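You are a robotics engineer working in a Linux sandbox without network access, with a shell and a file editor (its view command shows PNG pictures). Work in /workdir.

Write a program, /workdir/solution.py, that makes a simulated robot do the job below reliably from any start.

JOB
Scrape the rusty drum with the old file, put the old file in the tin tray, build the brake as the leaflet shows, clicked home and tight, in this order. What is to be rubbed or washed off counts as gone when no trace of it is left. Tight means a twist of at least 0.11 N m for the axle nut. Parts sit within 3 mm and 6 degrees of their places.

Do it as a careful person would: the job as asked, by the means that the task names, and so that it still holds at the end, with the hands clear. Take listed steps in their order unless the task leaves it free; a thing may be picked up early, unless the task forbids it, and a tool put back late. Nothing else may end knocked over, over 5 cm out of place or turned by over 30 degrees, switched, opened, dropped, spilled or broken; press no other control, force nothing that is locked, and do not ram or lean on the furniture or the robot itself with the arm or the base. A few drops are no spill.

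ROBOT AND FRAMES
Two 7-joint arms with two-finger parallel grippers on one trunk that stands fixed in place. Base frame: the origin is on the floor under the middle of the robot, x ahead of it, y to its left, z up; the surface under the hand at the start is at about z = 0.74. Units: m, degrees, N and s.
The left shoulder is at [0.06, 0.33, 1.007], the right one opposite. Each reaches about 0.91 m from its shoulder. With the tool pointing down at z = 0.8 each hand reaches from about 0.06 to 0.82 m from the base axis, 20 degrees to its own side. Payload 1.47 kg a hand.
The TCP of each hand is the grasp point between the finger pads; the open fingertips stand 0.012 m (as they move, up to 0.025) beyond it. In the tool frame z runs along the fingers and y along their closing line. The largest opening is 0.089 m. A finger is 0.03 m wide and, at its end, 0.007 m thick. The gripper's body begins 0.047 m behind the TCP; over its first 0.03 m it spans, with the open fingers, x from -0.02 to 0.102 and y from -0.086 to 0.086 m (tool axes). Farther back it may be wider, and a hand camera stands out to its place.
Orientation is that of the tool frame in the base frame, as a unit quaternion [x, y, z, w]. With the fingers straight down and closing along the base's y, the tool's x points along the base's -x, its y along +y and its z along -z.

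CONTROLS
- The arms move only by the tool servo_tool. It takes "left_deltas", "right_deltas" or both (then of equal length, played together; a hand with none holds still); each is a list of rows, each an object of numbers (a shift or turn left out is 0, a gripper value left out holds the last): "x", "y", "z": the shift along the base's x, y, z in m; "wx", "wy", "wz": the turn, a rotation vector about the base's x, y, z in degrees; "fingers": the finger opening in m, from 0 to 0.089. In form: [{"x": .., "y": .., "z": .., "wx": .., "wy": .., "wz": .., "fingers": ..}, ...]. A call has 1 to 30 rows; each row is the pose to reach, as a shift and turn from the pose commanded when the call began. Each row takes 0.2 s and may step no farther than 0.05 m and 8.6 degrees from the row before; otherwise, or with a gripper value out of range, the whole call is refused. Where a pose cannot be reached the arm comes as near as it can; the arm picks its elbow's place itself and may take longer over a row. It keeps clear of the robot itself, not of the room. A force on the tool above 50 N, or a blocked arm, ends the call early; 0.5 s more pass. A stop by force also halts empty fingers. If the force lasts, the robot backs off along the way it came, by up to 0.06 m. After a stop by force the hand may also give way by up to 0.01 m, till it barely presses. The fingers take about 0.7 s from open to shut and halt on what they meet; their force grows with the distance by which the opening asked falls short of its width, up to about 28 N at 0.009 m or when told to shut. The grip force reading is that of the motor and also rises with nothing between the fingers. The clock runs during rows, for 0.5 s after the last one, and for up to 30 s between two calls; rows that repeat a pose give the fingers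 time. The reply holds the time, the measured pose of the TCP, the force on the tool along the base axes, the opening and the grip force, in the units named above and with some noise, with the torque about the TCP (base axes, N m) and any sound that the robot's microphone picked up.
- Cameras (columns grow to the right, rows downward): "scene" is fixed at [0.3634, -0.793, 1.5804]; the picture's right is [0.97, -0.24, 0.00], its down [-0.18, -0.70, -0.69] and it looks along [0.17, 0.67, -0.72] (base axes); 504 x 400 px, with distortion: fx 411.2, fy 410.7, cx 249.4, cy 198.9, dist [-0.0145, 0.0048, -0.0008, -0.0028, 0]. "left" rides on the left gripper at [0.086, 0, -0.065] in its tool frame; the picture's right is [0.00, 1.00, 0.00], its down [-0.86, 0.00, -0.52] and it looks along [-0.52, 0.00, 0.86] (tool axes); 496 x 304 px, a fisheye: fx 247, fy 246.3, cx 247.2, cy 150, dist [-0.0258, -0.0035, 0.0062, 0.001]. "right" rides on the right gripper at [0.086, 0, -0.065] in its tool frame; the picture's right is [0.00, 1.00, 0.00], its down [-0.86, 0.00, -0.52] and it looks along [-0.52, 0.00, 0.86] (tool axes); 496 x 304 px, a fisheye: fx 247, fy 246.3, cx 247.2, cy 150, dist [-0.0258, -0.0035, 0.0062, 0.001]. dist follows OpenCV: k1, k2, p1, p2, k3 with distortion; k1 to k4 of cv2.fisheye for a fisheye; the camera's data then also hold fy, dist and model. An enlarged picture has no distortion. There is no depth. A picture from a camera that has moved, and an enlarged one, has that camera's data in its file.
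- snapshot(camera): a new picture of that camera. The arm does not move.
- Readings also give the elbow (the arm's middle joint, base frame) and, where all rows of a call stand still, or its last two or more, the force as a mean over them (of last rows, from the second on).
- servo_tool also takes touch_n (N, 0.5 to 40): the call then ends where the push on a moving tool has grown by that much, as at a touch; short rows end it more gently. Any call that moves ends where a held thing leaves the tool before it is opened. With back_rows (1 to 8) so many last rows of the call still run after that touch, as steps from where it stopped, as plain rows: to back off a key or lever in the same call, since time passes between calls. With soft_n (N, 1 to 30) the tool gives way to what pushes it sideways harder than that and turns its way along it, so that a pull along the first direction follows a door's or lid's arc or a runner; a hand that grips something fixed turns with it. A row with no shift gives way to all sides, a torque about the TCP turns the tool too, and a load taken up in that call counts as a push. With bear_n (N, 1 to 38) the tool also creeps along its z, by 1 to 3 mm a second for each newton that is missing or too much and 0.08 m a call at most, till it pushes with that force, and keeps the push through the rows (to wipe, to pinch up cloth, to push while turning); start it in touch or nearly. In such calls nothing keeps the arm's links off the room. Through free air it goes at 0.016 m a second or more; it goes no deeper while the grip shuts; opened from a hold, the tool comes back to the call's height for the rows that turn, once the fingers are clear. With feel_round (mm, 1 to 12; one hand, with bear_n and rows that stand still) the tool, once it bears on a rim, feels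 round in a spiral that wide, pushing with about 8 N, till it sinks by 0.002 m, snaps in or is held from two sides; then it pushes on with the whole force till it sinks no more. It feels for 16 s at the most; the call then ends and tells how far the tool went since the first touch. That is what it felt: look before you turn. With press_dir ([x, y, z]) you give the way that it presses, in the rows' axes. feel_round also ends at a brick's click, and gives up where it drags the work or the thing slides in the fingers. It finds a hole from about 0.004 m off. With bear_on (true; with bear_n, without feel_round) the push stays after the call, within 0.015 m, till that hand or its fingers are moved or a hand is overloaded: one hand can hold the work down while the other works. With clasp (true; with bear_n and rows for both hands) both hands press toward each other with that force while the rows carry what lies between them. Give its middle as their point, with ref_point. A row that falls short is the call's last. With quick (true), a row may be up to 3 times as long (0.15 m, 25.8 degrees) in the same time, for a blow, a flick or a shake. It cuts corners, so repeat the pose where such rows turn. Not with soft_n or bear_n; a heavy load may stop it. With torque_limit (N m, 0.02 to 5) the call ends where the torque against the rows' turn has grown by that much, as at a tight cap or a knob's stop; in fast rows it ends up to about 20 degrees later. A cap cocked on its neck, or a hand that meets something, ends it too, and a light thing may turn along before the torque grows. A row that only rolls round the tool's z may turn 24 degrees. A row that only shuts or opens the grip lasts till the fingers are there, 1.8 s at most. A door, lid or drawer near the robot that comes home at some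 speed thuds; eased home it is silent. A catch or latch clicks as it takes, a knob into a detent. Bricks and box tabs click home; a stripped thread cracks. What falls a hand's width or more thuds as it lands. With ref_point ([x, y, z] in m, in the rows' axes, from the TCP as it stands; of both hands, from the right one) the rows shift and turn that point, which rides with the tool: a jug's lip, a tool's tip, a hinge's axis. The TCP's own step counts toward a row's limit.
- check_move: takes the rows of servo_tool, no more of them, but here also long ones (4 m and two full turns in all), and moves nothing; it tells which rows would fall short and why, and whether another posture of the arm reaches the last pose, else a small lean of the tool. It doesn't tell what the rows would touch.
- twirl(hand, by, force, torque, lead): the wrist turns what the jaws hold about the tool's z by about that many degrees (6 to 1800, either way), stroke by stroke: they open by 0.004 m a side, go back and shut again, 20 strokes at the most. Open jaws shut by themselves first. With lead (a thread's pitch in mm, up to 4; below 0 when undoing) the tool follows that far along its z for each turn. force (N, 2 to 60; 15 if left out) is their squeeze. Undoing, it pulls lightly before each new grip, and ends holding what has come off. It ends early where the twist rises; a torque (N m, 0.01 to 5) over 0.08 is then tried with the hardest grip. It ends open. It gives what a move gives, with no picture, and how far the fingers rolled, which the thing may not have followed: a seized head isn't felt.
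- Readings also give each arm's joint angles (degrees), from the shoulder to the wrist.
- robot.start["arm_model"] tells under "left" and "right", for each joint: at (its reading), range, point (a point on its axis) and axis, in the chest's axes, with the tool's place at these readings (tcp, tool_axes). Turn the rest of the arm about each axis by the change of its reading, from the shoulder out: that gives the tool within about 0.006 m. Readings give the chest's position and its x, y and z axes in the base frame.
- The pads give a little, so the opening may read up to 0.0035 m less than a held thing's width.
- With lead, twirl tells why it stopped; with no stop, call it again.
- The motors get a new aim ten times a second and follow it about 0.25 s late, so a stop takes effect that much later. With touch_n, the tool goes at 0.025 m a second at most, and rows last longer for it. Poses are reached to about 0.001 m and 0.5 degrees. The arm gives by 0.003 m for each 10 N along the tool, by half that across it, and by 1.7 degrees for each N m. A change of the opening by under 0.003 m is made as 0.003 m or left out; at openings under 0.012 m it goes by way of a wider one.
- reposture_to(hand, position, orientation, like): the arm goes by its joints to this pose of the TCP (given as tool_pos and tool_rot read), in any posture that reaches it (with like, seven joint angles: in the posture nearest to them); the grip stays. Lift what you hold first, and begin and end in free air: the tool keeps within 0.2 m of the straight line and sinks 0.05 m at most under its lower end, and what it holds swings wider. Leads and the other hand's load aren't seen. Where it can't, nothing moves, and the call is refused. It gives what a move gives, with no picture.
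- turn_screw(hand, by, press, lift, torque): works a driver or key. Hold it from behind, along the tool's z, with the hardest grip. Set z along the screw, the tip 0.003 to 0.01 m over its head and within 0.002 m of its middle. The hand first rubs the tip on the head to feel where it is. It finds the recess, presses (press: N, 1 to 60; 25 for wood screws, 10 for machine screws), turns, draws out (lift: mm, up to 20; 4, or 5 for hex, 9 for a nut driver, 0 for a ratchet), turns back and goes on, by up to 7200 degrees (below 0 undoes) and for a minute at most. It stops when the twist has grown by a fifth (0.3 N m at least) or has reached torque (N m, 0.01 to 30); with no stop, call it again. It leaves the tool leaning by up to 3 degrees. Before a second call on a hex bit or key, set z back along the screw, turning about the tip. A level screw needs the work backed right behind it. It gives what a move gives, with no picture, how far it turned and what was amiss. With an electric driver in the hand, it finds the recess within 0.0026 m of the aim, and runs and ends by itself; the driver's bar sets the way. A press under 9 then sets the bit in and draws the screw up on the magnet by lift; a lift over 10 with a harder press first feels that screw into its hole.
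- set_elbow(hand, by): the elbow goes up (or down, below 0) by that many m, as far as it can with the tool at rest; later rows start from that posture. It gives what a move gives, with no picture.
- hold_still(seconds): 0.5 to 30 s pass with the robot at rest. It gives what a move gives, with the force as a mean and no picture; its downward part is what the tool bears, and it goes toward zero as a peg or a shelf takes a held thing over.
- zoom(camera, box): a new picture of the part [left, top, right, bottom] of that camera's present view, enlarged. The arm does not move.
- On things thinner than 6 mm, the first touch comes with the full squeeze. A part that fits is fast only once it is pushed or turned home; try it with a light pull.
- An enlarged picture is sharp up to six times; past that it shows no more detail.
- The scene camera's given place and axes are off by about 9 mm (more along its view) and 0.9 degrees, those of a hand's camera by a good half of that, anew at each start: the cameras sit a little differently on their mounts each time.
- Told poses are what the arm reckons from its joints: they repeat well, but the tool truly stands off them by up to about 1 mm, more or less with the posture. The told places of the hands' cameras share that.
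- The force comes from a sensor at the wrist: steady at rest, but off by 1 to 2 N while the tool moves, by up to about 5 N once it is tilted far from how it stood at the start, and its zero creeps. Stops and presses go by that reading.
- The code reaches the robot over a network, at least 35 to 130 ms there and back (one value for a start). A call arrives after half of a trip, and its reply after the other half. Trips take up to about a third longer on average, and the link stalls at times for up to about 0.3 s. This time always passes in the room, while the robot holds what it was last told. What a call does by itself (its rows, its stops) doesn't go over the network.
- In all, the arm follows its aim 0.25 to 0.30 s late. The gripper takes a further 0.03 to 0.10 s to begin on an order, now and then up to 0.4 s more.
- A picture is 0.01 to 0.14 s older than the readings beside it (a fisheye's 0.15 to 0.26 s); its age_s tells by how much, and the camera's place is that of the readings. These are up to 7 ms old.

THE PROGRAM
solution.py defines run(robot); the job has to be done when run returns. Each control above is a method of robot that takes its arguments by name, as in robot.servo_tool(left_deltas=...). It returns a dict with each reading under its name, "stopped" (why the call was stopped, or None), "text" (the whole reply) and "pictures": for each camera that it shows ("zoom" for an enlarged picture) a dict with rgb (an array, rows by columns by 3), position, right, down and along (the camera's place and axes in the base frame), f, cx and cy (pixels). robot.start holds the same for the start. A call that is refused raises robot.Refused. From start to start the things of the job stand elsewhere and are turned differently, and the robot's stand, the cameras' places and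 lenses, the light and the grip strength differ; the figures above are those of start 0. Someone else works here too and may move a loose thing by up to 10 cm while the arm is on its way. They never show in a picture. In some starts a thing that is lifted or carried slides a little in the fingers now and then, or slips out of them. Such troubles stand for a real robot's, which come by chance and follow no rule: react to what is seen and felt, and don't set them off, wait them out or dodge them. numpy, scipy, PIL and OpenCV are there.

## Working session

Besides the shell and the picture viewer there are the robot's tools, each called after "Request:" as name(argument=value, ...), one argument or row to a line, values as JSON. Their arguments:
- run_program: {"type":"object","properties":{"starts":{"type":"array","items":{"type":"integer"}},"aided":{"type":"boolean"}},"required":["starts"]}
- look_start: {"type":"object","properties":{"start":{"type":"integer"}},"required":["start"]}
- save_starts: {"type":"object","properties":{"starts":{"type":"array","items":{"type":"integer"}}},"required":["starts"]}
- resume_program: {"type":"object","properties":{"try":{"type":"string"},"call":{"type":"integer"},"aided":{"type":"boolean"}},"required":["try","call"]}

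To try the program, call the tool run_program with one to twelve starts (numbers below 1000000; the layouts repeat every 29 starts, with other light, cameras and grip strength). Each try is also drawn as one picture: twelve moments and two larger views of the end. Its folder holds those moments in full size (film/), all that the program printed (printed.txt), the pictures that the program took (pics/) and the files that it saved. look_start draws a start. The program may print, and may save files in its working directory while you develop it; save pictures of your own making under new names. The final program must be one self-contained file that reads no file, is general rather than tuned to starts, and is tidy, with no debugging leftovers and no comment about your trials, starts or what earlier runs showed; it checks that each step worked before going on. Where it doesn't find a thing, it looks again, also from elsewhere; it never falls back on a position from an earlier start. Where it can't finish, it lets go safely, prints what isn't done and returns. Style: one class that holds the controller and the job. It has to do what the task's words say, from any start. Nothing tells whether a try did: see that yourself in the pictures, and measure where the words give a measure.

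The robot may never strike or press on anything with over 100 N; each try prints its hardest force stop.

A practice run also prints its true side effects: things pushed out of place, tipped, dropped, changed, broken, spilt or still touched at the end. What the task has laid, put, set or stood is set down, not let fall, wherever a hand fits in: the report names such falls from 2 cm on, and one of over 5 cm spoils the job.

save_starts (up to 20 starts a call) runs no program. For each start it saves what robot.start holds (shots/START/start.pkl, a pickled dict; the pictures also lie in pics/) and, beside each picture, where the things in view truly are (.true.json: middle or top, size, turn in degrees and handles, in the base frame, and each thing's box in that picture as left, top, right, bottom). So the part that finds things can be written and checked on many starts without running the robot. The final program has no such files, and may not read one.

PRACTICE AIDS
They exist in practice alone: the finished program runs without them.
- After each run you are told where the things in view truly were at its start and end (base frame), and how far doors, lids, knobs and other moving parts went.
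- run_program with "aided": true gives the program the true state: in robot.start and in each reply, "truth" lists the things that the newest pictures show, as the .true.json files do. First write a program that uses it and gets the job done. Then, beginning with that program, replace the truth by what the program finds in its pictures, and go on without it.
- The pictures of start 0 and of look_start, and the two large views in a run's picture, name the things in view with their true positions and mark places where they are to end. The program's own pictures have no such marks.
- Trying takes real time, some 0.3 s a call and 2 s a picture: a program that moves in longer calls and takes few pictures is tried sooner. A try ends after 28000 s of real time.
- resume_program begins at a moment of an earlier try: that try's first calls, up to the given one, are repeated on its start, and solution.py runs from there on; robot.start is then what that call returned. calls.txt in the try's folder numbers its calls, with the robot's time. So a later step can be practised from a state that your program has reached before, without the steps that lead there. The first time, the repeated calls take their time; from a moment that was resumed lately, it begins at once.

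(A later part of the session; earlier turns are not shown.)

View /workdir/view/a.png

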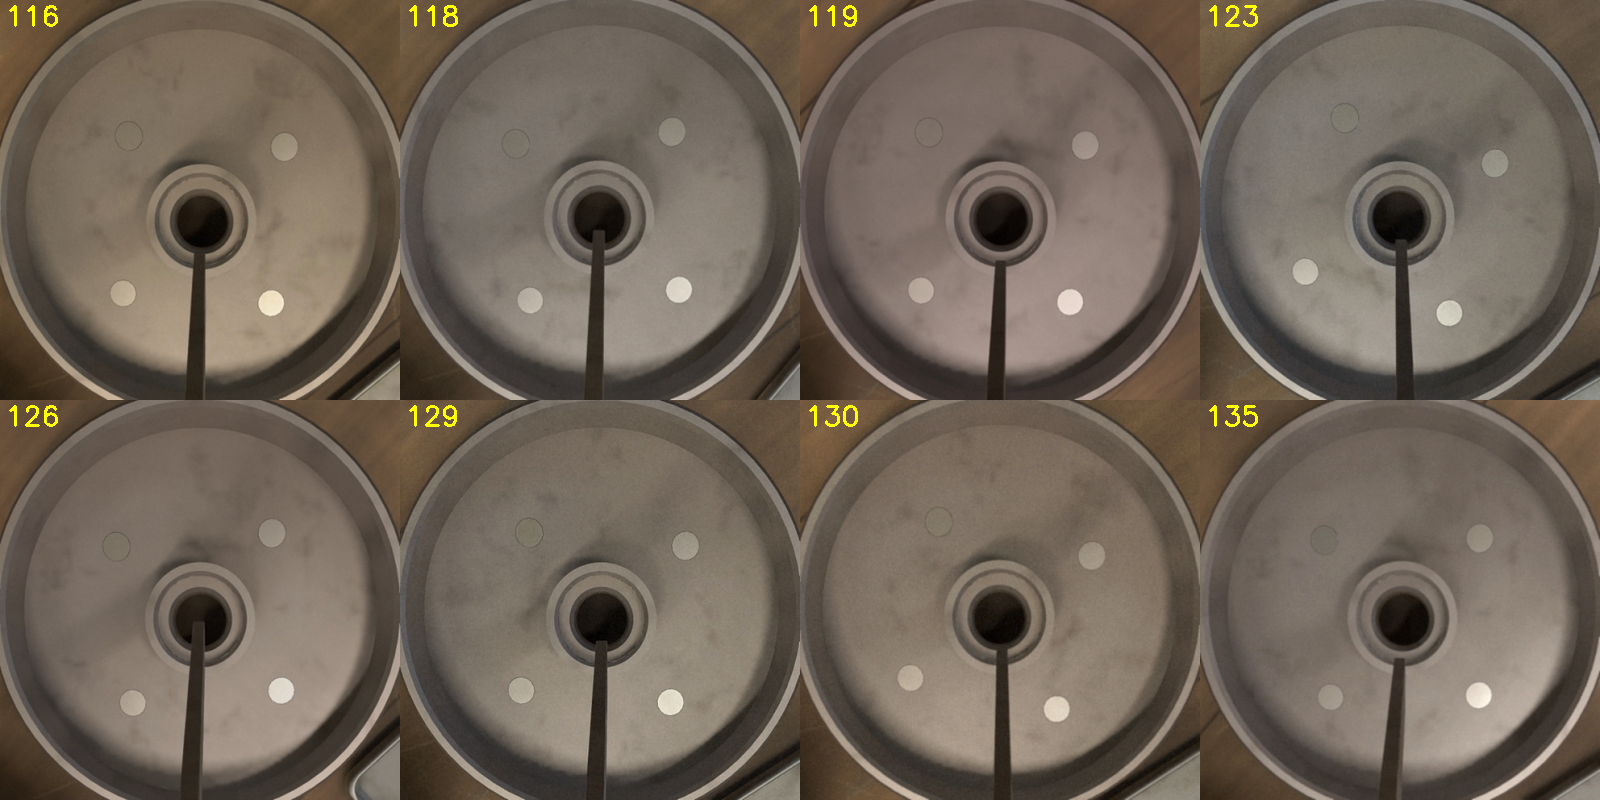

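```bash
cd /workdir && ls && cat tools/build.sh && diff -rq src /tmp/src_053; tools/build.sh && wc -l solution.py && python3 -c "import ast;ast.parse(open('solution.py').read())" && grep -n "open(\|truth\|debug\|pickle" solution.py | head
```

```text
__pycache__
a1.py
a2.py
a3.py
a4.py
a5.py
a6.py
a7.py
b1.py
big.pkl
c1.py
c2.py
cal.pkl
cal0.pkl
d1.py
e1.py
e10.py
e11.py
e12.py
e13.py
e14.py
e15.py
e16.py
e2.py
e3.py
e4.py
e5.py
e6.py
e7.py
e8.py
e9.py
f1.py
f2.py
g1.py
g2.py
m1.py
m10.py
m11.py
m12.py
m13.py
m14.py
m15.py
m16.py
m17.py
m18.py
m19.py
m2.py
m20.py
m21.py
m22.py
m23.py
m24.py
m25.py
m26.py
m27.py
m28.py
m29.py
m3.py
m30.py
m31.py
m32.py
m33.py
m34.py
m35.py
m36.py
m37.py
m38.py
m39.py
m4.py
m40.py
m41.py
m42.py
m43.py
m44.py
m45.py
m46.py
m47.py
m48.py
m49.py
m5.py
m50.py
m51.py
m52.py
m53.py
m54.py
m55.py
m56.py
m57.py
m58.py
m6.py
m7.py
m8.py
m9.py
pics
plates.pkl
poses0.pkl
runs
shots
solution.py
src
start0
tools
view
w0.py
#!/bin/bash
# build.sh [dev script]: concatenates src into solution.py (with the dev harness if a script is given)
cd /workdir
if [ -n "$1" ]; then cat src/[0-8]*.py tools/harness.py $1 > solution.py; else cat src/[0-9]*.py > solution.py; fi
python3 -m py_compile solution.py && wc -l solution.py
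2436 solution.py
2436 solution.py
```

Request:
run_program(
  starts=[20,21,22,23,24,25,26,27],
)

```text
start 20: the program ran to its end; ended at 2231 s after 1178 calls; force stops 0; side effects: none; picture: runs/054_start20/film.png
truly, at the start (base frame, m): old file middle [0.326, -0.071, 0.752], turned -94.0 degrees; rusty drum middle [0.573, -0.366, 0.776], turned 52.0 degrees; tray top [0.336, -0.374, 0.744], turned -90.0 degrees; new brake shoe middle [0.421, 0.136, 0.755], turned -89.0 degrees; hold-down spring middle [0.429, 0.326, 0.759], turned -39.0 degrees; wheel bearing middle [0.705, 0.493, 0.746], turned 15.0 degrees; new brake shoe middle [0.646, 0.136, 0.755], turned 55.0 degrees; hold-down spring middle [0.277, 0.043, 0.747], turned 94.0 degrees; wheel bearing middle [0.585, 0.363, 0.758], turned -31.0 degrees; bearing spacer middle [0.407, 0.263, 0.772], turned 168.0 degrees; wheel cylinder middle [0.377, 0.052, 0.751], turned 94.0 degrees; return spring middle [0.285, 0.286, 0.751], turned -16.0 degrees; spring retainer middle [0.752, 0.259, 0.744], turned -150.0 degrees; return spring middle [0.503, 0.489, 0.745], turned 119.0 degrees; spring retainer middle [0.281, 0.391, 0.744], turned -121.0 degrees; axle nut middle [0.319, 0.437, 0.752], turned -37.0 degrees
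truly, at the end (base frame, m): old file middle [0.336, -0.368, 0.756], turned -90.0 degrees; rusty drum middle [0.513, -0.06, 0.839], turned -38.0 degrees; tray top [0.336, -0.374, 0.744], turned -90.0 degrees; new brake shoe middle [0.513, -0.118, 0.815], turned -90.0 degrees; wheel bearing middle [0.513, -0.06, 0.87], turned -31.0 degrees; new brake shoe middle [0.514, -0.003, 0.815], turned 90.0 degrees; wheel bearing middle [0.513, -0.06, 0.818], turned 1.0 degrees; bearing spacer middle [0.513, -0.06, 0.844], turned 136.0 degrees; wheel cylinder middle [0.579, -0.06, 0.814], turned 90.0 degrees; return spring middle [0.473, -0.06, 0.817], turned 90.0 degrees; return spring middle [0.553, -0.06, 0.817], turned 90.0 degrees; spring retainer middle [0.513, -0.129, 0.835], turned -129.0 degrees; axle nut middle [0.513, -0.06, 0.882], turned 151.0 degrees; grease cap middle [0.513, -0.06, 0.882], turned -147.0 degrees; tin tray middle [0.336, -0.374, 0.75], turned -90.0 degrees
Done.

start 21: the program ran to its end; ended at 2760 s after 1543 calls; force stops 1, the hardest at 52 N; side effects: none; picture: runs/054_start21/film.png
truly, at the start (base frame, m): old file middle [0.34, 0.018, 0.752], turned -92.0 degrees; rusty drum middle [0.635, -0.173, 0.776], turned 85.0 degrees; tray top [0.432, -0.279, 0.744], turned -100.0 degrees; new brake shoe middle [0.445, 0.051, 0.755], turned -23.0 degrees; wheel bearing middle [0.674, 0.257, 0.746], turned -110.0 degrees; new brake shoe middle [0.901, 0.373, 0.755], turned 164.0 degrees; wheel bearing middle [0.552, 0.441, 0.758], turned -178.0 degrees; bearing spacer middle [0.656, 0.432, 0.772], turned -152.0 degrees; wheel cylinder middle [0.505, 0.198, 0.751], turned 156.0 degrees; return spring middle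 [0.341, 0.382, 0.745], turned -98.0 degrees; spring retainer middle [0.746, 0.579, 0.756], turned 146.0 degrees; return spring middle [0.488, 0.598, 0.745], turned 6.0 degrees; spring retainer middle [0.47, 0.412, 0.756], turned 24.0 degrees; axle nut middle [0.484, 0.516, 0.758], turned -130.0 degrees; grease cap middle [0.535, 0.356, 0.766], turned -150.0 degrees
truly, at the end (base frame, m): old file middle [0.432, -0.282, 0.756], turned 80.0 degrees; rusty drum middle [0.613, 0.09, 0.839], turned -40.0 degrees; tray top [0.432, -0.279, 0.744], turned -100.0 degrees; new brake shoe middle [0.613, 0.148, 0.815], turned 91.0 degrees; wheel bearing middle [0.613, 0.09, 0.87], turned -138.0 degrees; new brake shoe middle [0.613, 0.032, 0.815], turned -91.0 degrees; wheel bearing middle [0.613, 0.09, 0.818], turned 18.0 degrees; bearing spacer middle [0.613, 0.09, 0.844], turned 173.0 degrees; wheel cylinder middle [0.679, 0.09, 0.814], turned 90.0 degrees; return spring middle [0.653, 0.09, 0.817], turned -89.0 degrees; return spring middle [0.573, 0.09, 0.817], turned 90.0 degrees; spring retainer middle [0.613, 0.159, 0.835], turned -7.0 degrees; axle nut middle [0.613, 0.09, 0.882], turned -150.0 degrees; grease cap middle [0.613, 0.09, 0.882], turned -94.0 degrees; tin tray middle [0.432, -0.279, 0.75], turned -100.0 degrees
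Looking again: a thing slipped out of the fingers
Looking again: the cap does not go in
Done.

start 22: the program ran to its end; ended at 2719 s after 1519 calls; force stops 0; side effects: none; picture: runs/054_start22/film.png
truly, at the start (base frame, m): old file middle [0.369, -0.036, 0.752], turned -96.0 degrees; rusty drum middle [0.608, -0.321, 0.776], turned -96.0 degrees; tray top [0.396, -0.331, 0.744], turned -88.0 degrees; new brake shoe middle [0.521, 0.102, 0.755], turned 66.0 degrees; wheel bearing middle [0.613, 0.356, 0.758], turned -8.0 degrees; new brake shoe middle [0.764, 0.024, 0.755], turned 160.0 degrees; wheel bearing middle [0.658, 0.227, 0.758], turned -82.0 degrees; bearing spacer middle [0.49, 0.465, 0.76], turned 142.0 degrees; wheel cylinder middle [0.409, 0.365, 0.756], turned 120.0 degrees; return spring middle [0.528, 0.329, 0.757], turned -83.0 degrees; spring retainer middle [0.373, 0.192, 0.744], turned 78.0 degrees; return spring middle [0.64, 0.487, 0.745], turned -52.0 degrees; axle nut middle [0.579, 0.212, 0.753], turned -2.0 degrees; grease cap middle [0.732, 0.221, 0.77], turned 17.0 degrees; tin tray middle [0.396, -0.331, 0.75], turned -88.0 degrees
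truly, at the end (base frame, m): old file middle [0.396, -0.329, 0.756], turned -88.0 degrees; rusty drum middle [0.613, -0.06, 0.839], turned 134.0 degrees; tray top [0.396, -0.331, 0.744], turned -88.0 degrees; new brake shoe middle [0.613, -0.003, 0.815], turned 89.0 degrees; wheel bearing middle [0.613, -0.06, 0.87], turned -45.0 degrees; new brake shoe middle [0.613, -0.117, 0.815], turned -89.0 degrees; wheel bearing middle [0.613, -0.06, 0.818], turned -151.0 degrees; bearing spacer middle [0.613, -0.06, 0.844], turned 96.0 degrees; wheel cylinder middle [0.679, -0.06, 0.814], turned 90.0 degrees; return spring middle [0.573, -0.06, 0.817], turned 89.0 degrees; spring retainer middle [0.613, -0.129, 0.835], turned 53.0 degrees; return spring middle [0.653, -0.06, 0.817], turned 89.0 degrees; axle nut middle [0.613, -0.06, 0.882], turned -90.0 degrees; grease cap middle [0.613, -0.06, 0.882], turned 2.0 degrees; tin tray middle [0.396, -0.331, 0.75], turned -88.0 degrees
Looking again: the cylinder is not where it was
Looking again: a thing slipped out of the fingers
Done.

start 23: the program ran to its end; ended at 2559 s after 1364 calls; force stops 0; side effects: none; picture: runs/054_start23/film.png
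truly, at the start (base frame, m): old file middle [0.431, 0.026, 0.752], turned -48.0 degrees; rusty drum middle [0.676, -0.204, 0.776], turned -55.0 degrees; tray top [0.422, -0.31, 0.744], turned -96.0 degrees; new brake shoe middle [0.513, 0.19, 0.755], turned 89.0 degrees; wheel bearing middle [0.731, 0.489, 0.754], turned -104.0 degrees; new brake shoe middle [0.673, 0.16, 0.755], turned 144.0 degrees; hold-down spring middle [0.469, 0.364, 0.759], turned 11.0 degrees; wheel bearing middle [0.51, 0.545, 0.746], turned -103.0 degrees; bearing spacer middle [0.821, 0.383, 0.76], turned 52.0 degrees; wheel cylinder middle [0.542, 0.305, 0.763], turned -1.0 degrees; return spring middle [0.434, 0.286, 0.757], turned 13.0 degrees; spring retainer middle [0.53, 0.396, 0.756], turned 122.0 degrees; return spring middle [0.384, 0.437, 0.751], turned -138.0 degrees; spring retainer middle [0.583, 0.373, 0.756], turned 73.0 degrees; axle nut middle [0.715, 0.331, 0.758], turned 129.0 degrees; grease cap middle [0.81, 0.287, 0.758], turned 125.0 degrees
truly, at the end (base frame, m): old file middle [0.421, -0.317, 0.756], turned 84.0 degrees; rusty drum middle [0.613, -0.01, 0.839], turned 44.0 degrees; tray top [0.422, -0.31, 0.744], turned -96.0 degrees; new brake shoe middle [0.612, 0.048, 0.815], turned 90.0 degrees; new brake shoe middle [0.613, -0.068, 0.815], turned -90.0 degrees; wheel bearing middle [0.613, -0.011, 0.87], turned -165.0 degrees; bearing spacer middle [0.613, -0.01, 0.844], turned 14.0 degrees; wheel cylinder middle [0.679, -0.01, 0.814], turned 90.0 degrees; return spring middle [0.653, -0.01, 0.817], turned 90.0 degrees; return spring middle [0.573, -0.01, 0.817], turned 90.0 degrees; axle nut middle [0.613, -0.01, 0.882], turned 90.0 degrees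; grease cap middle [0.613, -0.01, 0.882], turned 106.0 degrees; tin tray middle [0.422, -0.31, 0.75], turned -96.0 degrees
Looking again: the drum is not where it was
Looking again: a thing slipped out of the fingers
Done.

start 24: the program ran to its end; ended at 2683 s after 1513 calls; force stops 0; side effects: none; picture: runs/054_start24/film.png
truly, at the start (base frame, m): old file middle [0.353, -0.117, 0.752], turned -90.0 degrees; rusty drum middle [0.626, -0.343, 0.776], turned 103.0 degrees; tray top [0.392, -0.413, 0.744], turned -87.0 degrees; new brake shoe middle [0.438, -0.015, 0.755], turned 3.0 degrees; hold-down spring middle [0.396, 0.185, 0.759], turned -4.0 degrees; wheel bearing middle [0.439, 0.216, 0.758], turned -89.0 degrees; new brake shoe middle [0.729, 0.098, 0.755], turned 161.0 degrees; hold-down spring middle [0.358, 0.212, 0.747], turned 48.0 degrees; wheel bearing middle [0.6, 0.3, 0.758], turned -157.0 degrees; bearing spacer middle [0.514, 0.409, 0.76], turned -109.0 degrees; wheel cylinder middle [0.328, 0.277, 0.751], turned -159.0 degrees; return spring middle [0.307, 0.081, 0.745], turned 61.0 degrees; spring retainer middle [0.629, 0.112, 0.744], turned -111.0 degrees; return spring middle [0.499, 0.175, 0.757], turned 79.0 degrees; spring retainer middle [0.621, 0.001, 0.744], turned 8.0 degrees; axle nut middle [0.618, 0.192, 0.758], turned -164.0 degrees
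truly, at the end (base frame, m): old file middle [0.392, -0.409, 0.755], turned -87.0 degrees; rusty drum middle [0.563, -0.111, 0.839], turned -153.0 degrees; tray top [0.392, -0.413, 0.744], turned -87.0 degrees; new brake shoe middle [0.562, -0.052, 0.815], turned 90.0 degrees; hold-down spring middle [0.564, -0.042, 0.823], turned -66.0 degrees; wheel bearing middle [0.563, -0.11, 0.818], turned -62.0 degrees; new brake shoe middle [0.563, -0.167, 0.815], turned -89.0 degrees; hold-down spring middle [0.563, -0.179, 0.823], turned -42.0 degrees; wheel bearing middle [0.563, -0.11, 0.87], turned -130.0 degrees; bearing spacer middle [0.563, -0.11, 0.844], turned -157.0 degrees; wheel cylinder middle [0.629, -0.11, 0.814], turned -91.0 degrees; return spring middle [0.603, -0.11, 0.817], turned 90.0 degrees; spring retainer middle [0.563, -0.041, 0.835], turned -114.0 degrees; return spring middle [0.523, -0.11, 0.817], turned 90.0 degrees; spring retainer middle [0.563, -0.179, 0.835], turned -19.0 degrees; axle nut middle [0.563, -0.11, 0.882], turned 150.0 degrees
Looking again: a thing slipped out of the fingers
Looking again: there is no free way for the right hand
Looking again: there is no free way for the right hand
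Looking again: a thing slipped out of the fingers
Looking again: a thing slipped out of the fingers
Done.

start 25: the program ran to its end; ended at 2499 s after 1370 calls; force stops 0; side effects: none; picture: runs/054_start25/film.png
truly, at the start (base frame, m): old file middle [0.384, -0.05, 0.752], turned -55.0 degrees; rusty drum middle [0.587, -0.362, 0.776], turned -54.0 degrees; tray top [0.364, -0.335, 0.744], turned -80.0 degrees; new brake shoe middle [0.497, 0.174, 0.755], turned 96.0 degrees; hold-down spring middle [0.353, 0.352, 0.747], turned 58.0 degrees; wheel bearing middle [0.444, 0.338, 0.758], turned 108.0 degrees; new brake shoe middle [0.699, 0.061, 0.755], turned -172.0 degrees; wheel bearing middle [0.605, 0.397, 0.758], turned 114.0 degrees; bearing spacer middle [0.752, 0.262, 0.76], turned 91.0 degrees; wheel cylinder middle [0.521, 0.283, 0.763], turned 14.0 degrees; return spring middle [0.464, 0.508, 0.745], turned -29.0 degrees; spring retainer middle [0.588, 0.325, 0.756], turned 39.0 degrees; return spring middle [0.734, 0.421, 0.745], turned 93.0 degrees; spring retainer middle [0.327, 0.164, 0.744], turned 85.0 degrees; axle nut middle [0.623, 0.165, 0.746], turned 32.0 degrees; grease cap middle [0.601, 0.526, 0.758], turned -30.0 degrees
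truly, at the end (base frame, m): old file middle [0.362, -0.329, 0.755], turned -80.0 degrees; rusty drum middle [0.563, -0.01, 0.839], turned 51.0 degrees; tray top [0.364, -0.335, 0.744], turned -80.0 degrees; new brake shoe middle [0.562, 0.048, 0.815], turned 90.0 degrees; wheel bearing middle [0.563, -0.01, 0.87], turned 38.0 degrees; new brake shoe middle [0.563, -0.068, 0.815], turned -90.0 degrees; wheel bearing middle [0.563, -0.011, 0.818], turned 113.0 degrees; bearing spacer middle [0.563, -0.01, 0.844], turned 49.0 degrees; wheel cylinder middle [0.629, -0.01, 0.814], turned 90.0 degrees; return spring middle [0.603, -0.01, 0.817], turned 90.0 degrees; return spring middle [0.523, -0.01, 0.817], turned 90.0 degrees; spring retainer middle [0.563, -0.079, 0.835], turned 52.0 degrees; axle nut middle [0.563, -0.01, 0.882], turned -29.0 degrees; grease cap middle [0.563, -0.01, 0.882], turned -79.0 degrees; tin tray middle [0.364, -0.335, 0.75], turned -80.0 degrees
Looking again: a thing slipped out of the fingers
Looking again: a thing slipped out of the fingers
Looking again: a thing slipped out of the fingers
Done.

start 26: the program ran to its end; ended at 2480 s after 1332 calls; force stops 0; side effects: none; picture: runs/054_start26/film.png
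truly, at the start (base frame, m): old file middle [0.458, 0.088, 0.752], turned -85.0 degrees; rusty drum middle [0.591, -0.218, 0.776], turned 132.0 degrees; tray top [0.369, -0.233, 0.744], turned -87.0 degrees; new brake shoe middle [0.395, 0.295, 0.755], turned -104.0 degrees; hold-down spring middle [0.328, 0.536, 0.747], turned 0.0 degrees; wheel bearing middle [0.482, 0.473, 0.758], turned -39.0 degrees; new brake shoe middle [0.703, 0.267, 0.755], turned -81.0 degrees; hold-down spring middle [0.504, 0.326, 0.747], turned 34.0 degrees; wheel bearing middle [0.71, 0.065, 0.746], turned 157.0 degrees; bearing spacer middle [0.47, 0.552, 0.772], turned 71.0 degrees; wheel cylinder middle [0.699, 0.608, 0.751], turned 146.0 degrees; return spring middle [0.619, 0.495, 0.757], turned 138.0 degrees; spring retainer middle [0.6, 0.569, 0.756], turned 59.0 degrees; return spring middle [0.345, 0.487, 0.745], turned -89.0 degrees; spring retainer middle [0.596, 0.413, 0.756], turned 9.0 degrees; axle nut middle [0.591, 0.627, 0.746], turned -18.0 degrees
truly, at the end (base frame, m): old file middle [0.369, -0.24, 0.756], turned 93.0 degrees; rusty drum middle [0.563, 0.09, 0.839], turned -141.0 degrees; tray top [0.369, -0.233, 0.744], turned -87.0 degrees; new brake shoe middle [0.563, 0.148, 0.815], turned 90.0 degrees; hold-down spring middle [0.563, 0.021, 0.823], turned 180.0 degrees; wheel bearing middle [0.563, 0.09, 0.818], turned -41.0 degrees; new brake shoe middle [0.563, 0.032, 0.815], turned -90.0 degrees; bearing spacer middle [0.563, 0.09, 0.844], turned -1.0 degrees; wheel cylinder middle [0.629, 0.09, 0.814], turned -90.0 degrees; return spring middle [0.603, 0.09, 0.817], turned 90.0 degrees; return spring middle [0.523, 0.09, 0.817], turned -90.0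 degrees; axle nut middle [0.563, 0.09, 0.882], turned -29.0 degrees; grease cap middle [0.563, 0.09, 0.882], turned -68.0 degrees; tin tray middle [0.369, -0.233, 0.75], turned -87.0 degrees
Looking again: the retainer is not where it was
Done.

start 27: the program ran to its end; ended at 2510 s after 1421 calls; force stops 0; side effects: none; picture: runs/054_start27/film.png
truly, at the start (base frame, m): old file middle [0.447, -0.061, 0.752], turned -76.0 degrees; rusty drum middle [0.66, -0.339, 0.776], turned 52.0 degrees; tray top [0.404, -0.402, 0.744], turned -97.0 degrees; new brake shoe middle [0.5, 0.161, 0.755], turned -90.0 degrees; hold-down spring middle [0.732, 0.467, 0.747], turned -64.0 degrees; wheel bearing middle [0.883, 0.339, 0.746], turned 159.0 degrees; new brake shoe middle [0.765, 0.029, 0.755], turned 31.0 degrees; wheel bearing middle [0.53, 0.295, 0.758], turned 179.0 degrees; bearing spacer middle [0.471, 0.4, 0.772], turned -141.0 degrees; wheel cylinder middle [0.542, 0.383, 0.763], turned -23.0 degrees; return spring middle [0.383, 0.365, 0.745], turned 123.0 degrees; spring retainer middle [0.813, 0.147, 0.744], turned -31.0 degrees; return spring middle [0.608, 0.295, 0.757], turned 95.0 degrees; spring retainer middle [0.662, 0.274, 0.756], turned -84.0 degrees; axle nut middle [0.433, 0.264, 0.758], turned 115.0 degrees; grease cap middle [0.635, 0.474, 0.758], turned 48.0 degrees
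truly, at the end (base frame, m): old file middle [0.405, -0.396, 0.756], turned -96.0 degrees; rusty drum middle [0.613, -0.06, 0.839], turned -48.0 degrees; tray top [0.404, -0.402, 0.744], turned -96.0 degrees; new brake shoe middle [0.613, -0.003, 0.815], turned 90.0 degrees; wheel bearing middle [0.613, -0.06, 0.87], turned 105.0 degrees; new brake shoe middle [0.612, -0.118, 0.815], turned -90.0 degrees; wheel bearing middle [0.613, -0.06, 0.818], turned 57.0 degrees; bearing spacer middle [0.613, -0.06, 0.844], turned 151.0 degrees; wheel cylinder middle [0.679, -0.06, 0.814], turned -90.0 degrees; return spring middle [0.573, -0.06, 0.817], turned 90.0 degrees; return spring middle [0.653, -0.06, 0.817], turned 90.0 degrees; axle nut middle [0.613, -0.06, 0.882], turned 90.0 degrees; grease cap middle [0.613, -0.06, 0.882], turned 10.0 degrees; tin tray middle [0.404, -0.402, 0.75], turned -96.0 degrees
Looking again: a thing slipped out of the fingers
Looking again: a thing slipped out of the fingers
Looking again: a thing slipped out of the fingers
Done.
```

```bash
cd /workdir && cat tools/picsheet.py && ls runs/054_start20 && head -c 1500 runs/054_start20/calls.txt && for s in 20 21 22 23 24 25 26 27; do echo "== $s"; cat runs/054_start$s/printed.txt; done
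```

```text
import sys,glob,re,cv2,numpy as np
run=sys.argv[1]; calls=[int(x) for x in sys.argv[2].split(',')]; cols=int(sys.argv[3]) if len(sys.argv)>3 else 4; size=int(sys.argv[4]) if len(sys.argv)>4 else 320
zs=[int(l.split()[0]) for l in open(f'runs/{run}/calls.txt') if 'zoom' in l]
ps=sorted(glob.glob(f'runs/{run}/pics/*_zoom.png'),key=lambda p:int(re.search(r'(\d+)_zoom',p)[1]))
ims=[]
for c in calls:
    i=int(np.argmin(np.abs(np.array(zs)-c))); im=cv2.resize(cv2.imread(ps[i]),(size,size),interpolation=cv2.INTER_AREA)
    cv2.putText(im,str(zs[i]),(4,18),0,0.6,(0,255,255),2); ims.append(im)
while len(ims)%cols: ims.append(np.zeros_like(ims[0]))
cv2.imwrite('view/a.png',np.vstack([np.hstack(ims[i:i+cols]) for i in range(0,len(ims),cols)]))
print(len(zs),len(ps))
calls.txt
film
film.png
pics
printed.txt
solution.py
1 6.6 s reposture_to
2 8.4 s reposture_to
3 9.6 s hold_still
4 9.7 s zoom
5 12.9 s reposture_to
6 14.0 s hold_still
7 14.1 s zoom
8 17.6 s reposture_to
9 18.7 s hold_still
10 18.8 s zoom
11 23.9 s reposture_to
12 25.0 s hold_still
13 25.1 s zoom
14 37.1 s reposture_to
15 38.7 s reposture_to
16 41.7 s reposture_to
17 42.8 s hold_still
18 42.9 s zoom
19 47.2 s reposture_to
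20 48.3 s hold_still
21 48.4 s zoom
22 51.0 s reposture_to
23 52.1 s hold_still
24 52.2 s zoom
25 58.4 s reposture_to
26 59.5 s hold_still
27 59.6 s zoom
28 73.4 s reposture_to
29 76.3 s reposture_to
30 77.4 s hold_still
31 77.5 s zoom
32 79.5 s reposture_to
33 80.6 s hold_still
34 80.7 s zoom
35 83.9 s reposture_to
36 85.0 s hold_still
37 85.1 s zoom
38 87.5 s reposture_to
39 88.6 s hold_still
40 88.7 s zoom
41 91.2 s reposture_to
42 92.3 s hold_still
43 92.4 s zoom
44 94.7 s reposture_to
45 95.8 s hold_still
46 95.9 s zoom
47 97.9 s reposture_to
48 99.0 s hold_still
49 99.1 s zoom
50 100.6 s reposture_to
51 101.7 s hold_still
52 101.8 s zoom
53 103.8 s reposture_to
54 105.5 s reposture_to
55 106.6 s hold_still
56 106.7 s zoom
57 109.3 s reposture_to
58 110.4 s hold_still
59 110.5 s zoom
60 113.0 s reposture_to
61 114.1 s hold_still
62 114.2 s zoom
63 115.8 s reposture_to
64 116.9 s hold_still
65 117.0 s zoom
66 137.1 s reposture_to
67 138.2 s hold_still
68 138.3 s zoom
69 141.4 s reposture_to
70 142.5 s hold_still
71 142.6 s zoom
72 150.5 s reposture_to
73 153.7 s reposture_to
74 154.8 s hold_still
75 154.9== 20
Done.
== 21
Looking again: a thing slipped out of the fingers
Looking again: the cap does not go in
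Done.
== 22
Looking again: the cylinder is not where it was
Looking again: a thing slipped out of the fingers
Done.
== 23
Looking again: the drum is not where it was
Looking again: a thing slipped out of the fingers
Done.
== 24
Looking again: a thing slipped out of the fingers
Looking again: there is no free way for the right hand
Looking again: there is no free way for the right hand
Looking again: a thing slipped out of the fingers
Looking again: a thing slipped out of the fingers
Done.
== 25
Looking again: a thing slipped out of the fingers
Looking again: a thing slipped out of the fingers
Looking again: a thing slipped out of the fingers
Done.
== 26
Looking again: the retainer is not where it was
Done.
== 27
Looking again: a thing slipped out of the fingers
Looking again: a thing slipped out of the fingers
Looking again: a thing slipped out of the fingers
Done.
```

```bash
cd /workdir && cat src/90_run.py && cat src/62_scrape.py
```

```text
def run(robot):
    BrakeJob(robot).do_job()

    # ------------------------------------------------------------ scraping

    def take_file(self):
        """Gets the file into the right hand, in line with the fingers; the left hand offers it by the blade."""
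        (file,), grasps = self.all("file"), self.grasps("file")
        by_handle = [(0, spin @ file_grip()) for spin in grasps["spins"]]
        by_blade = [(cost, grip) for cost, grip in zip(grasps["cost"], grasps["tool"])
                    if grip[0, 3] > 20 and abs(grip[0, 2]) < 0.1]
        if self.load["right"] is not file:
            for hand, takes in ("left", by_handle), ("right", by_blade):
                gives = self.ranked("file", self.options(hand, "file", file["pose"], self.obstacles(file), True), 200)
                _, give, take, pose = self.passing("file", hand, gives, takes)
                if pose is not None:
                    break
            else:
                raise Trouble("there is no way to take the file")
            self.take(hand, file, *give[1:])
            self.lift(hand)
            if hand == "left":
                self.hand_over(hand, take[1], pose)
        if norm(apply(file["held"], FILE_END) - apply(inv(file_grip()), FILE_END)) > 30 or abs(file["held"][0, 1]) < 0.9:
            for hand, takes in ("right", by_blade), ("left", by_handle):
                _, _, take, pose = self.passing("file", hand, [(0, inv(file["held"]))], takes)
                if pose is None:
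                    raise Trouble("there is no way to grip the file anew")
                self.hand_over(hand, take[1], pose)
        return file

    def scrape_sector(self, drum, azimuth, count):
        """Rubs the file's end to and fro over one sector of the drum's floor.

        The file stands upright and moves along the fingers' closing line, so that it cannot swing in them.
        """
        hand, file, floor = "right", self.take_file(), apply(drum["pose"], 41.5 * Z)
        across = compass(heading(floor - self.arm[hand]["shoulder"]) - 90)

        def holding(yaw, lean, side=0, radius=57, height=0):
            upright = turn(lean * across) @ downward(azimuth + side + yaw)
            upright = upright @ turn(np.degrees(np.arcsin(file["held"][0, 0])) * -Y)
            return placed(upright, floor + radius * compass(azimuth + side) + height * Z) @ shift(-apply(file["held"], FILE_END))

        ways = grid((0, 180), np.arange(0, 13, 1.5))
        paths = [[holding(*way, height=60), *(holding(*way, side, 77) for side in (-42, 0, 42))] for way in ways]
        way = ways[self.choose("reach into the drum", hand, paths, ways[:, 1], hand_boxes(24), self.obstacles(file), 20)]
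        self.travel(hand, holding(*way, height=72))
        self.check_load(hand)
        pose, borne = self.glance(hand, drum, (1, 1, 0.1, 0.01, 0.01, 0.1))
        if borne is not None and borne < 0.45:
            raise Surprise("the drum is not where it was")
        drum["pose"], floor = pose, apply(pose, 41.5 * Z)
        self.align(hand, holding(*way, height=50))
        free = self.force(hand)
        self.move(hand, holding(*way, height=-14), touch_n=2)
        self.press(hand, 12)
        eye, end = self.mount[hand][:3, 3], apply(file["held"], FILE_END)
        sunk = (floor - apply(self.tool(hand), end))[2]
        if abs(sunk) > 14:
            self.rise(hand, 70)
            raise Surprise("the file does not reach the drum's floor")
        file["held"] = shift(-sunk * (end - eye) / (end - eye)[2]) @ file["held"]
        track = [holding(*way, *point) for point in strokes(38.5 + 0.55 * way[1], 76.5, count)]
        for first in range(0, len(track), 28):
            sunk = (apply(self.aim[hand] @ file["held"], FILE_END) - floor)[2]
            if sunk < -12:
                break
            ahead = [lifted(pose, sunk) for pose in track[first:first + 28]]
            self.follow({hand: between(self.aim[hand], ahead[0]) + ahead[1:]}, bear_n=12, press_dir=[0, 0, -1])
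            self.check_hold(hand)
        self.unload(hand, free)
        self.rise(hand, 15)
        self.move(hand, holding(*way, height=72))

    def rusty_sectors(self, drum):
        """The sectors of the drum's floor that still show rust."""
        views = self.screened(self.views(apply(drum["pose"], 41.5 * Z), 95, 3, 22, "right"), drum)
        azimuths = rust_left(self.shapes["drum"], drum["pose"], views)
        return [sector for sector in SECTORS if (np.abs(wrap(azimuths - sector)) < 1 + 180 / len(SECTORS)).any()]

    def scrape_drum(self):
        drum = self.examine_big("drum", 115, 0) if self.load["right"] else self.stand_drum()
        for _ in range(4):
            while self.rusty:
                self.scrape_sector(drum, self.rusty[0], 20)
                self.rusty.pop(0)
            self.rusty = self.rusty_sectors(drum)
            if not self.rusty:
                return
        print("There may be a trace of rust left.")

    def lay_file(self, tray):
        """Stands the file's end in the tray and lowers the handle; the file swings in the fingers till it lies."""
        hand, file, ways = "right", self.take_file(), grid((0, 180), (38, 46, 54))

        def laying(yaw, slant, slope):
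            lying = tray["pose"] @ turn(yaw * Z) @ shift(14 * Z) @ turn(-90 * X)
            handle = apply(lying @ turn(slope * Z, FILE_END), file_grip()[:3, 3])
            return placed(lying @ file_grip(slant), handle)

        for _ in range(3):
            self.examine_big("tray", 170, 6)
            paths = [[laying(*way, 5.5), lifted(laying(*way, way[1]), 30)] for way in ways]
            yaw, slant = ways[self.choose("reach the tray", hand, paths, ways[:, 1] / 8, hand_boxes(34), self.obstacles(file))]
            self.travel(hand, lifted(laying(yaw, slant, slant), 45))
            if (self.glance(hand, tray, (1, 1, 0.1, 0.01, 0.01, 1))[1] or 0) > 0.45:
                break
        self.check_load(hand)
        slid, slopes = apply(inv(file["held"]), np.zeros(3))[0] - file_grip()[0, 3], spaced(2, slant, 4)
        path = [tray["pose"] @ turn(yaw * Z) @ shift(slid, 0, 0) @ inv(tray["pose"] @ turn(yaw * Z)) @ laying(yaw, slant, slope)
                for slope in slopes[::-1]]
        self.move(hand, lifted(path[0], 25))
        for _ in range(4):
            if ahead := [pose for pose in path if pose[2, 3] < self.tool(hand)[2, 3] - 7]:
                self.follow({hand: between(self.aim[hand], ahead[0]) + ahead[1:]}, touch_n=9)
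        slope = np.interp(self.tool(hand)[2, 3], [pose[2, 3] for pose in path[::-1]], slopes)
        if slope > 9:
            file["held"] = turn((slant - slope) * Y) @ file["held"]
            self.rise(hand, 150)
            raise Surprise("the file does not go into the tray")
        self.let_go(hand, 10)
        self.rise(hand, 60)
        file["pose"] = tray["pose"] @ turn(yaw * Z) @ shift(16 * Z)
        self.find_again(file, 12)
        self.examine_big("tray", 170, 6)

    def stow_file(self):
        """Puts the file in the tray, unless it lies there already."""
        (file,), (tray,) = self.all("file"), self.all("tray")

        def stowed():
            ends = apply(inv(tray["pose"]) @ file["pose"], [FILE_END, -FILE_END])
            return self.load["right"] is None and (np.abs(ends) < (148, 43, 26)).all()

        if not stowed():
            self.lay_file(tray)
        if not stowed():
            raise Surprise("the file does not lie in the tray")
        file["fixed"] = tray["fixed"] = True
```

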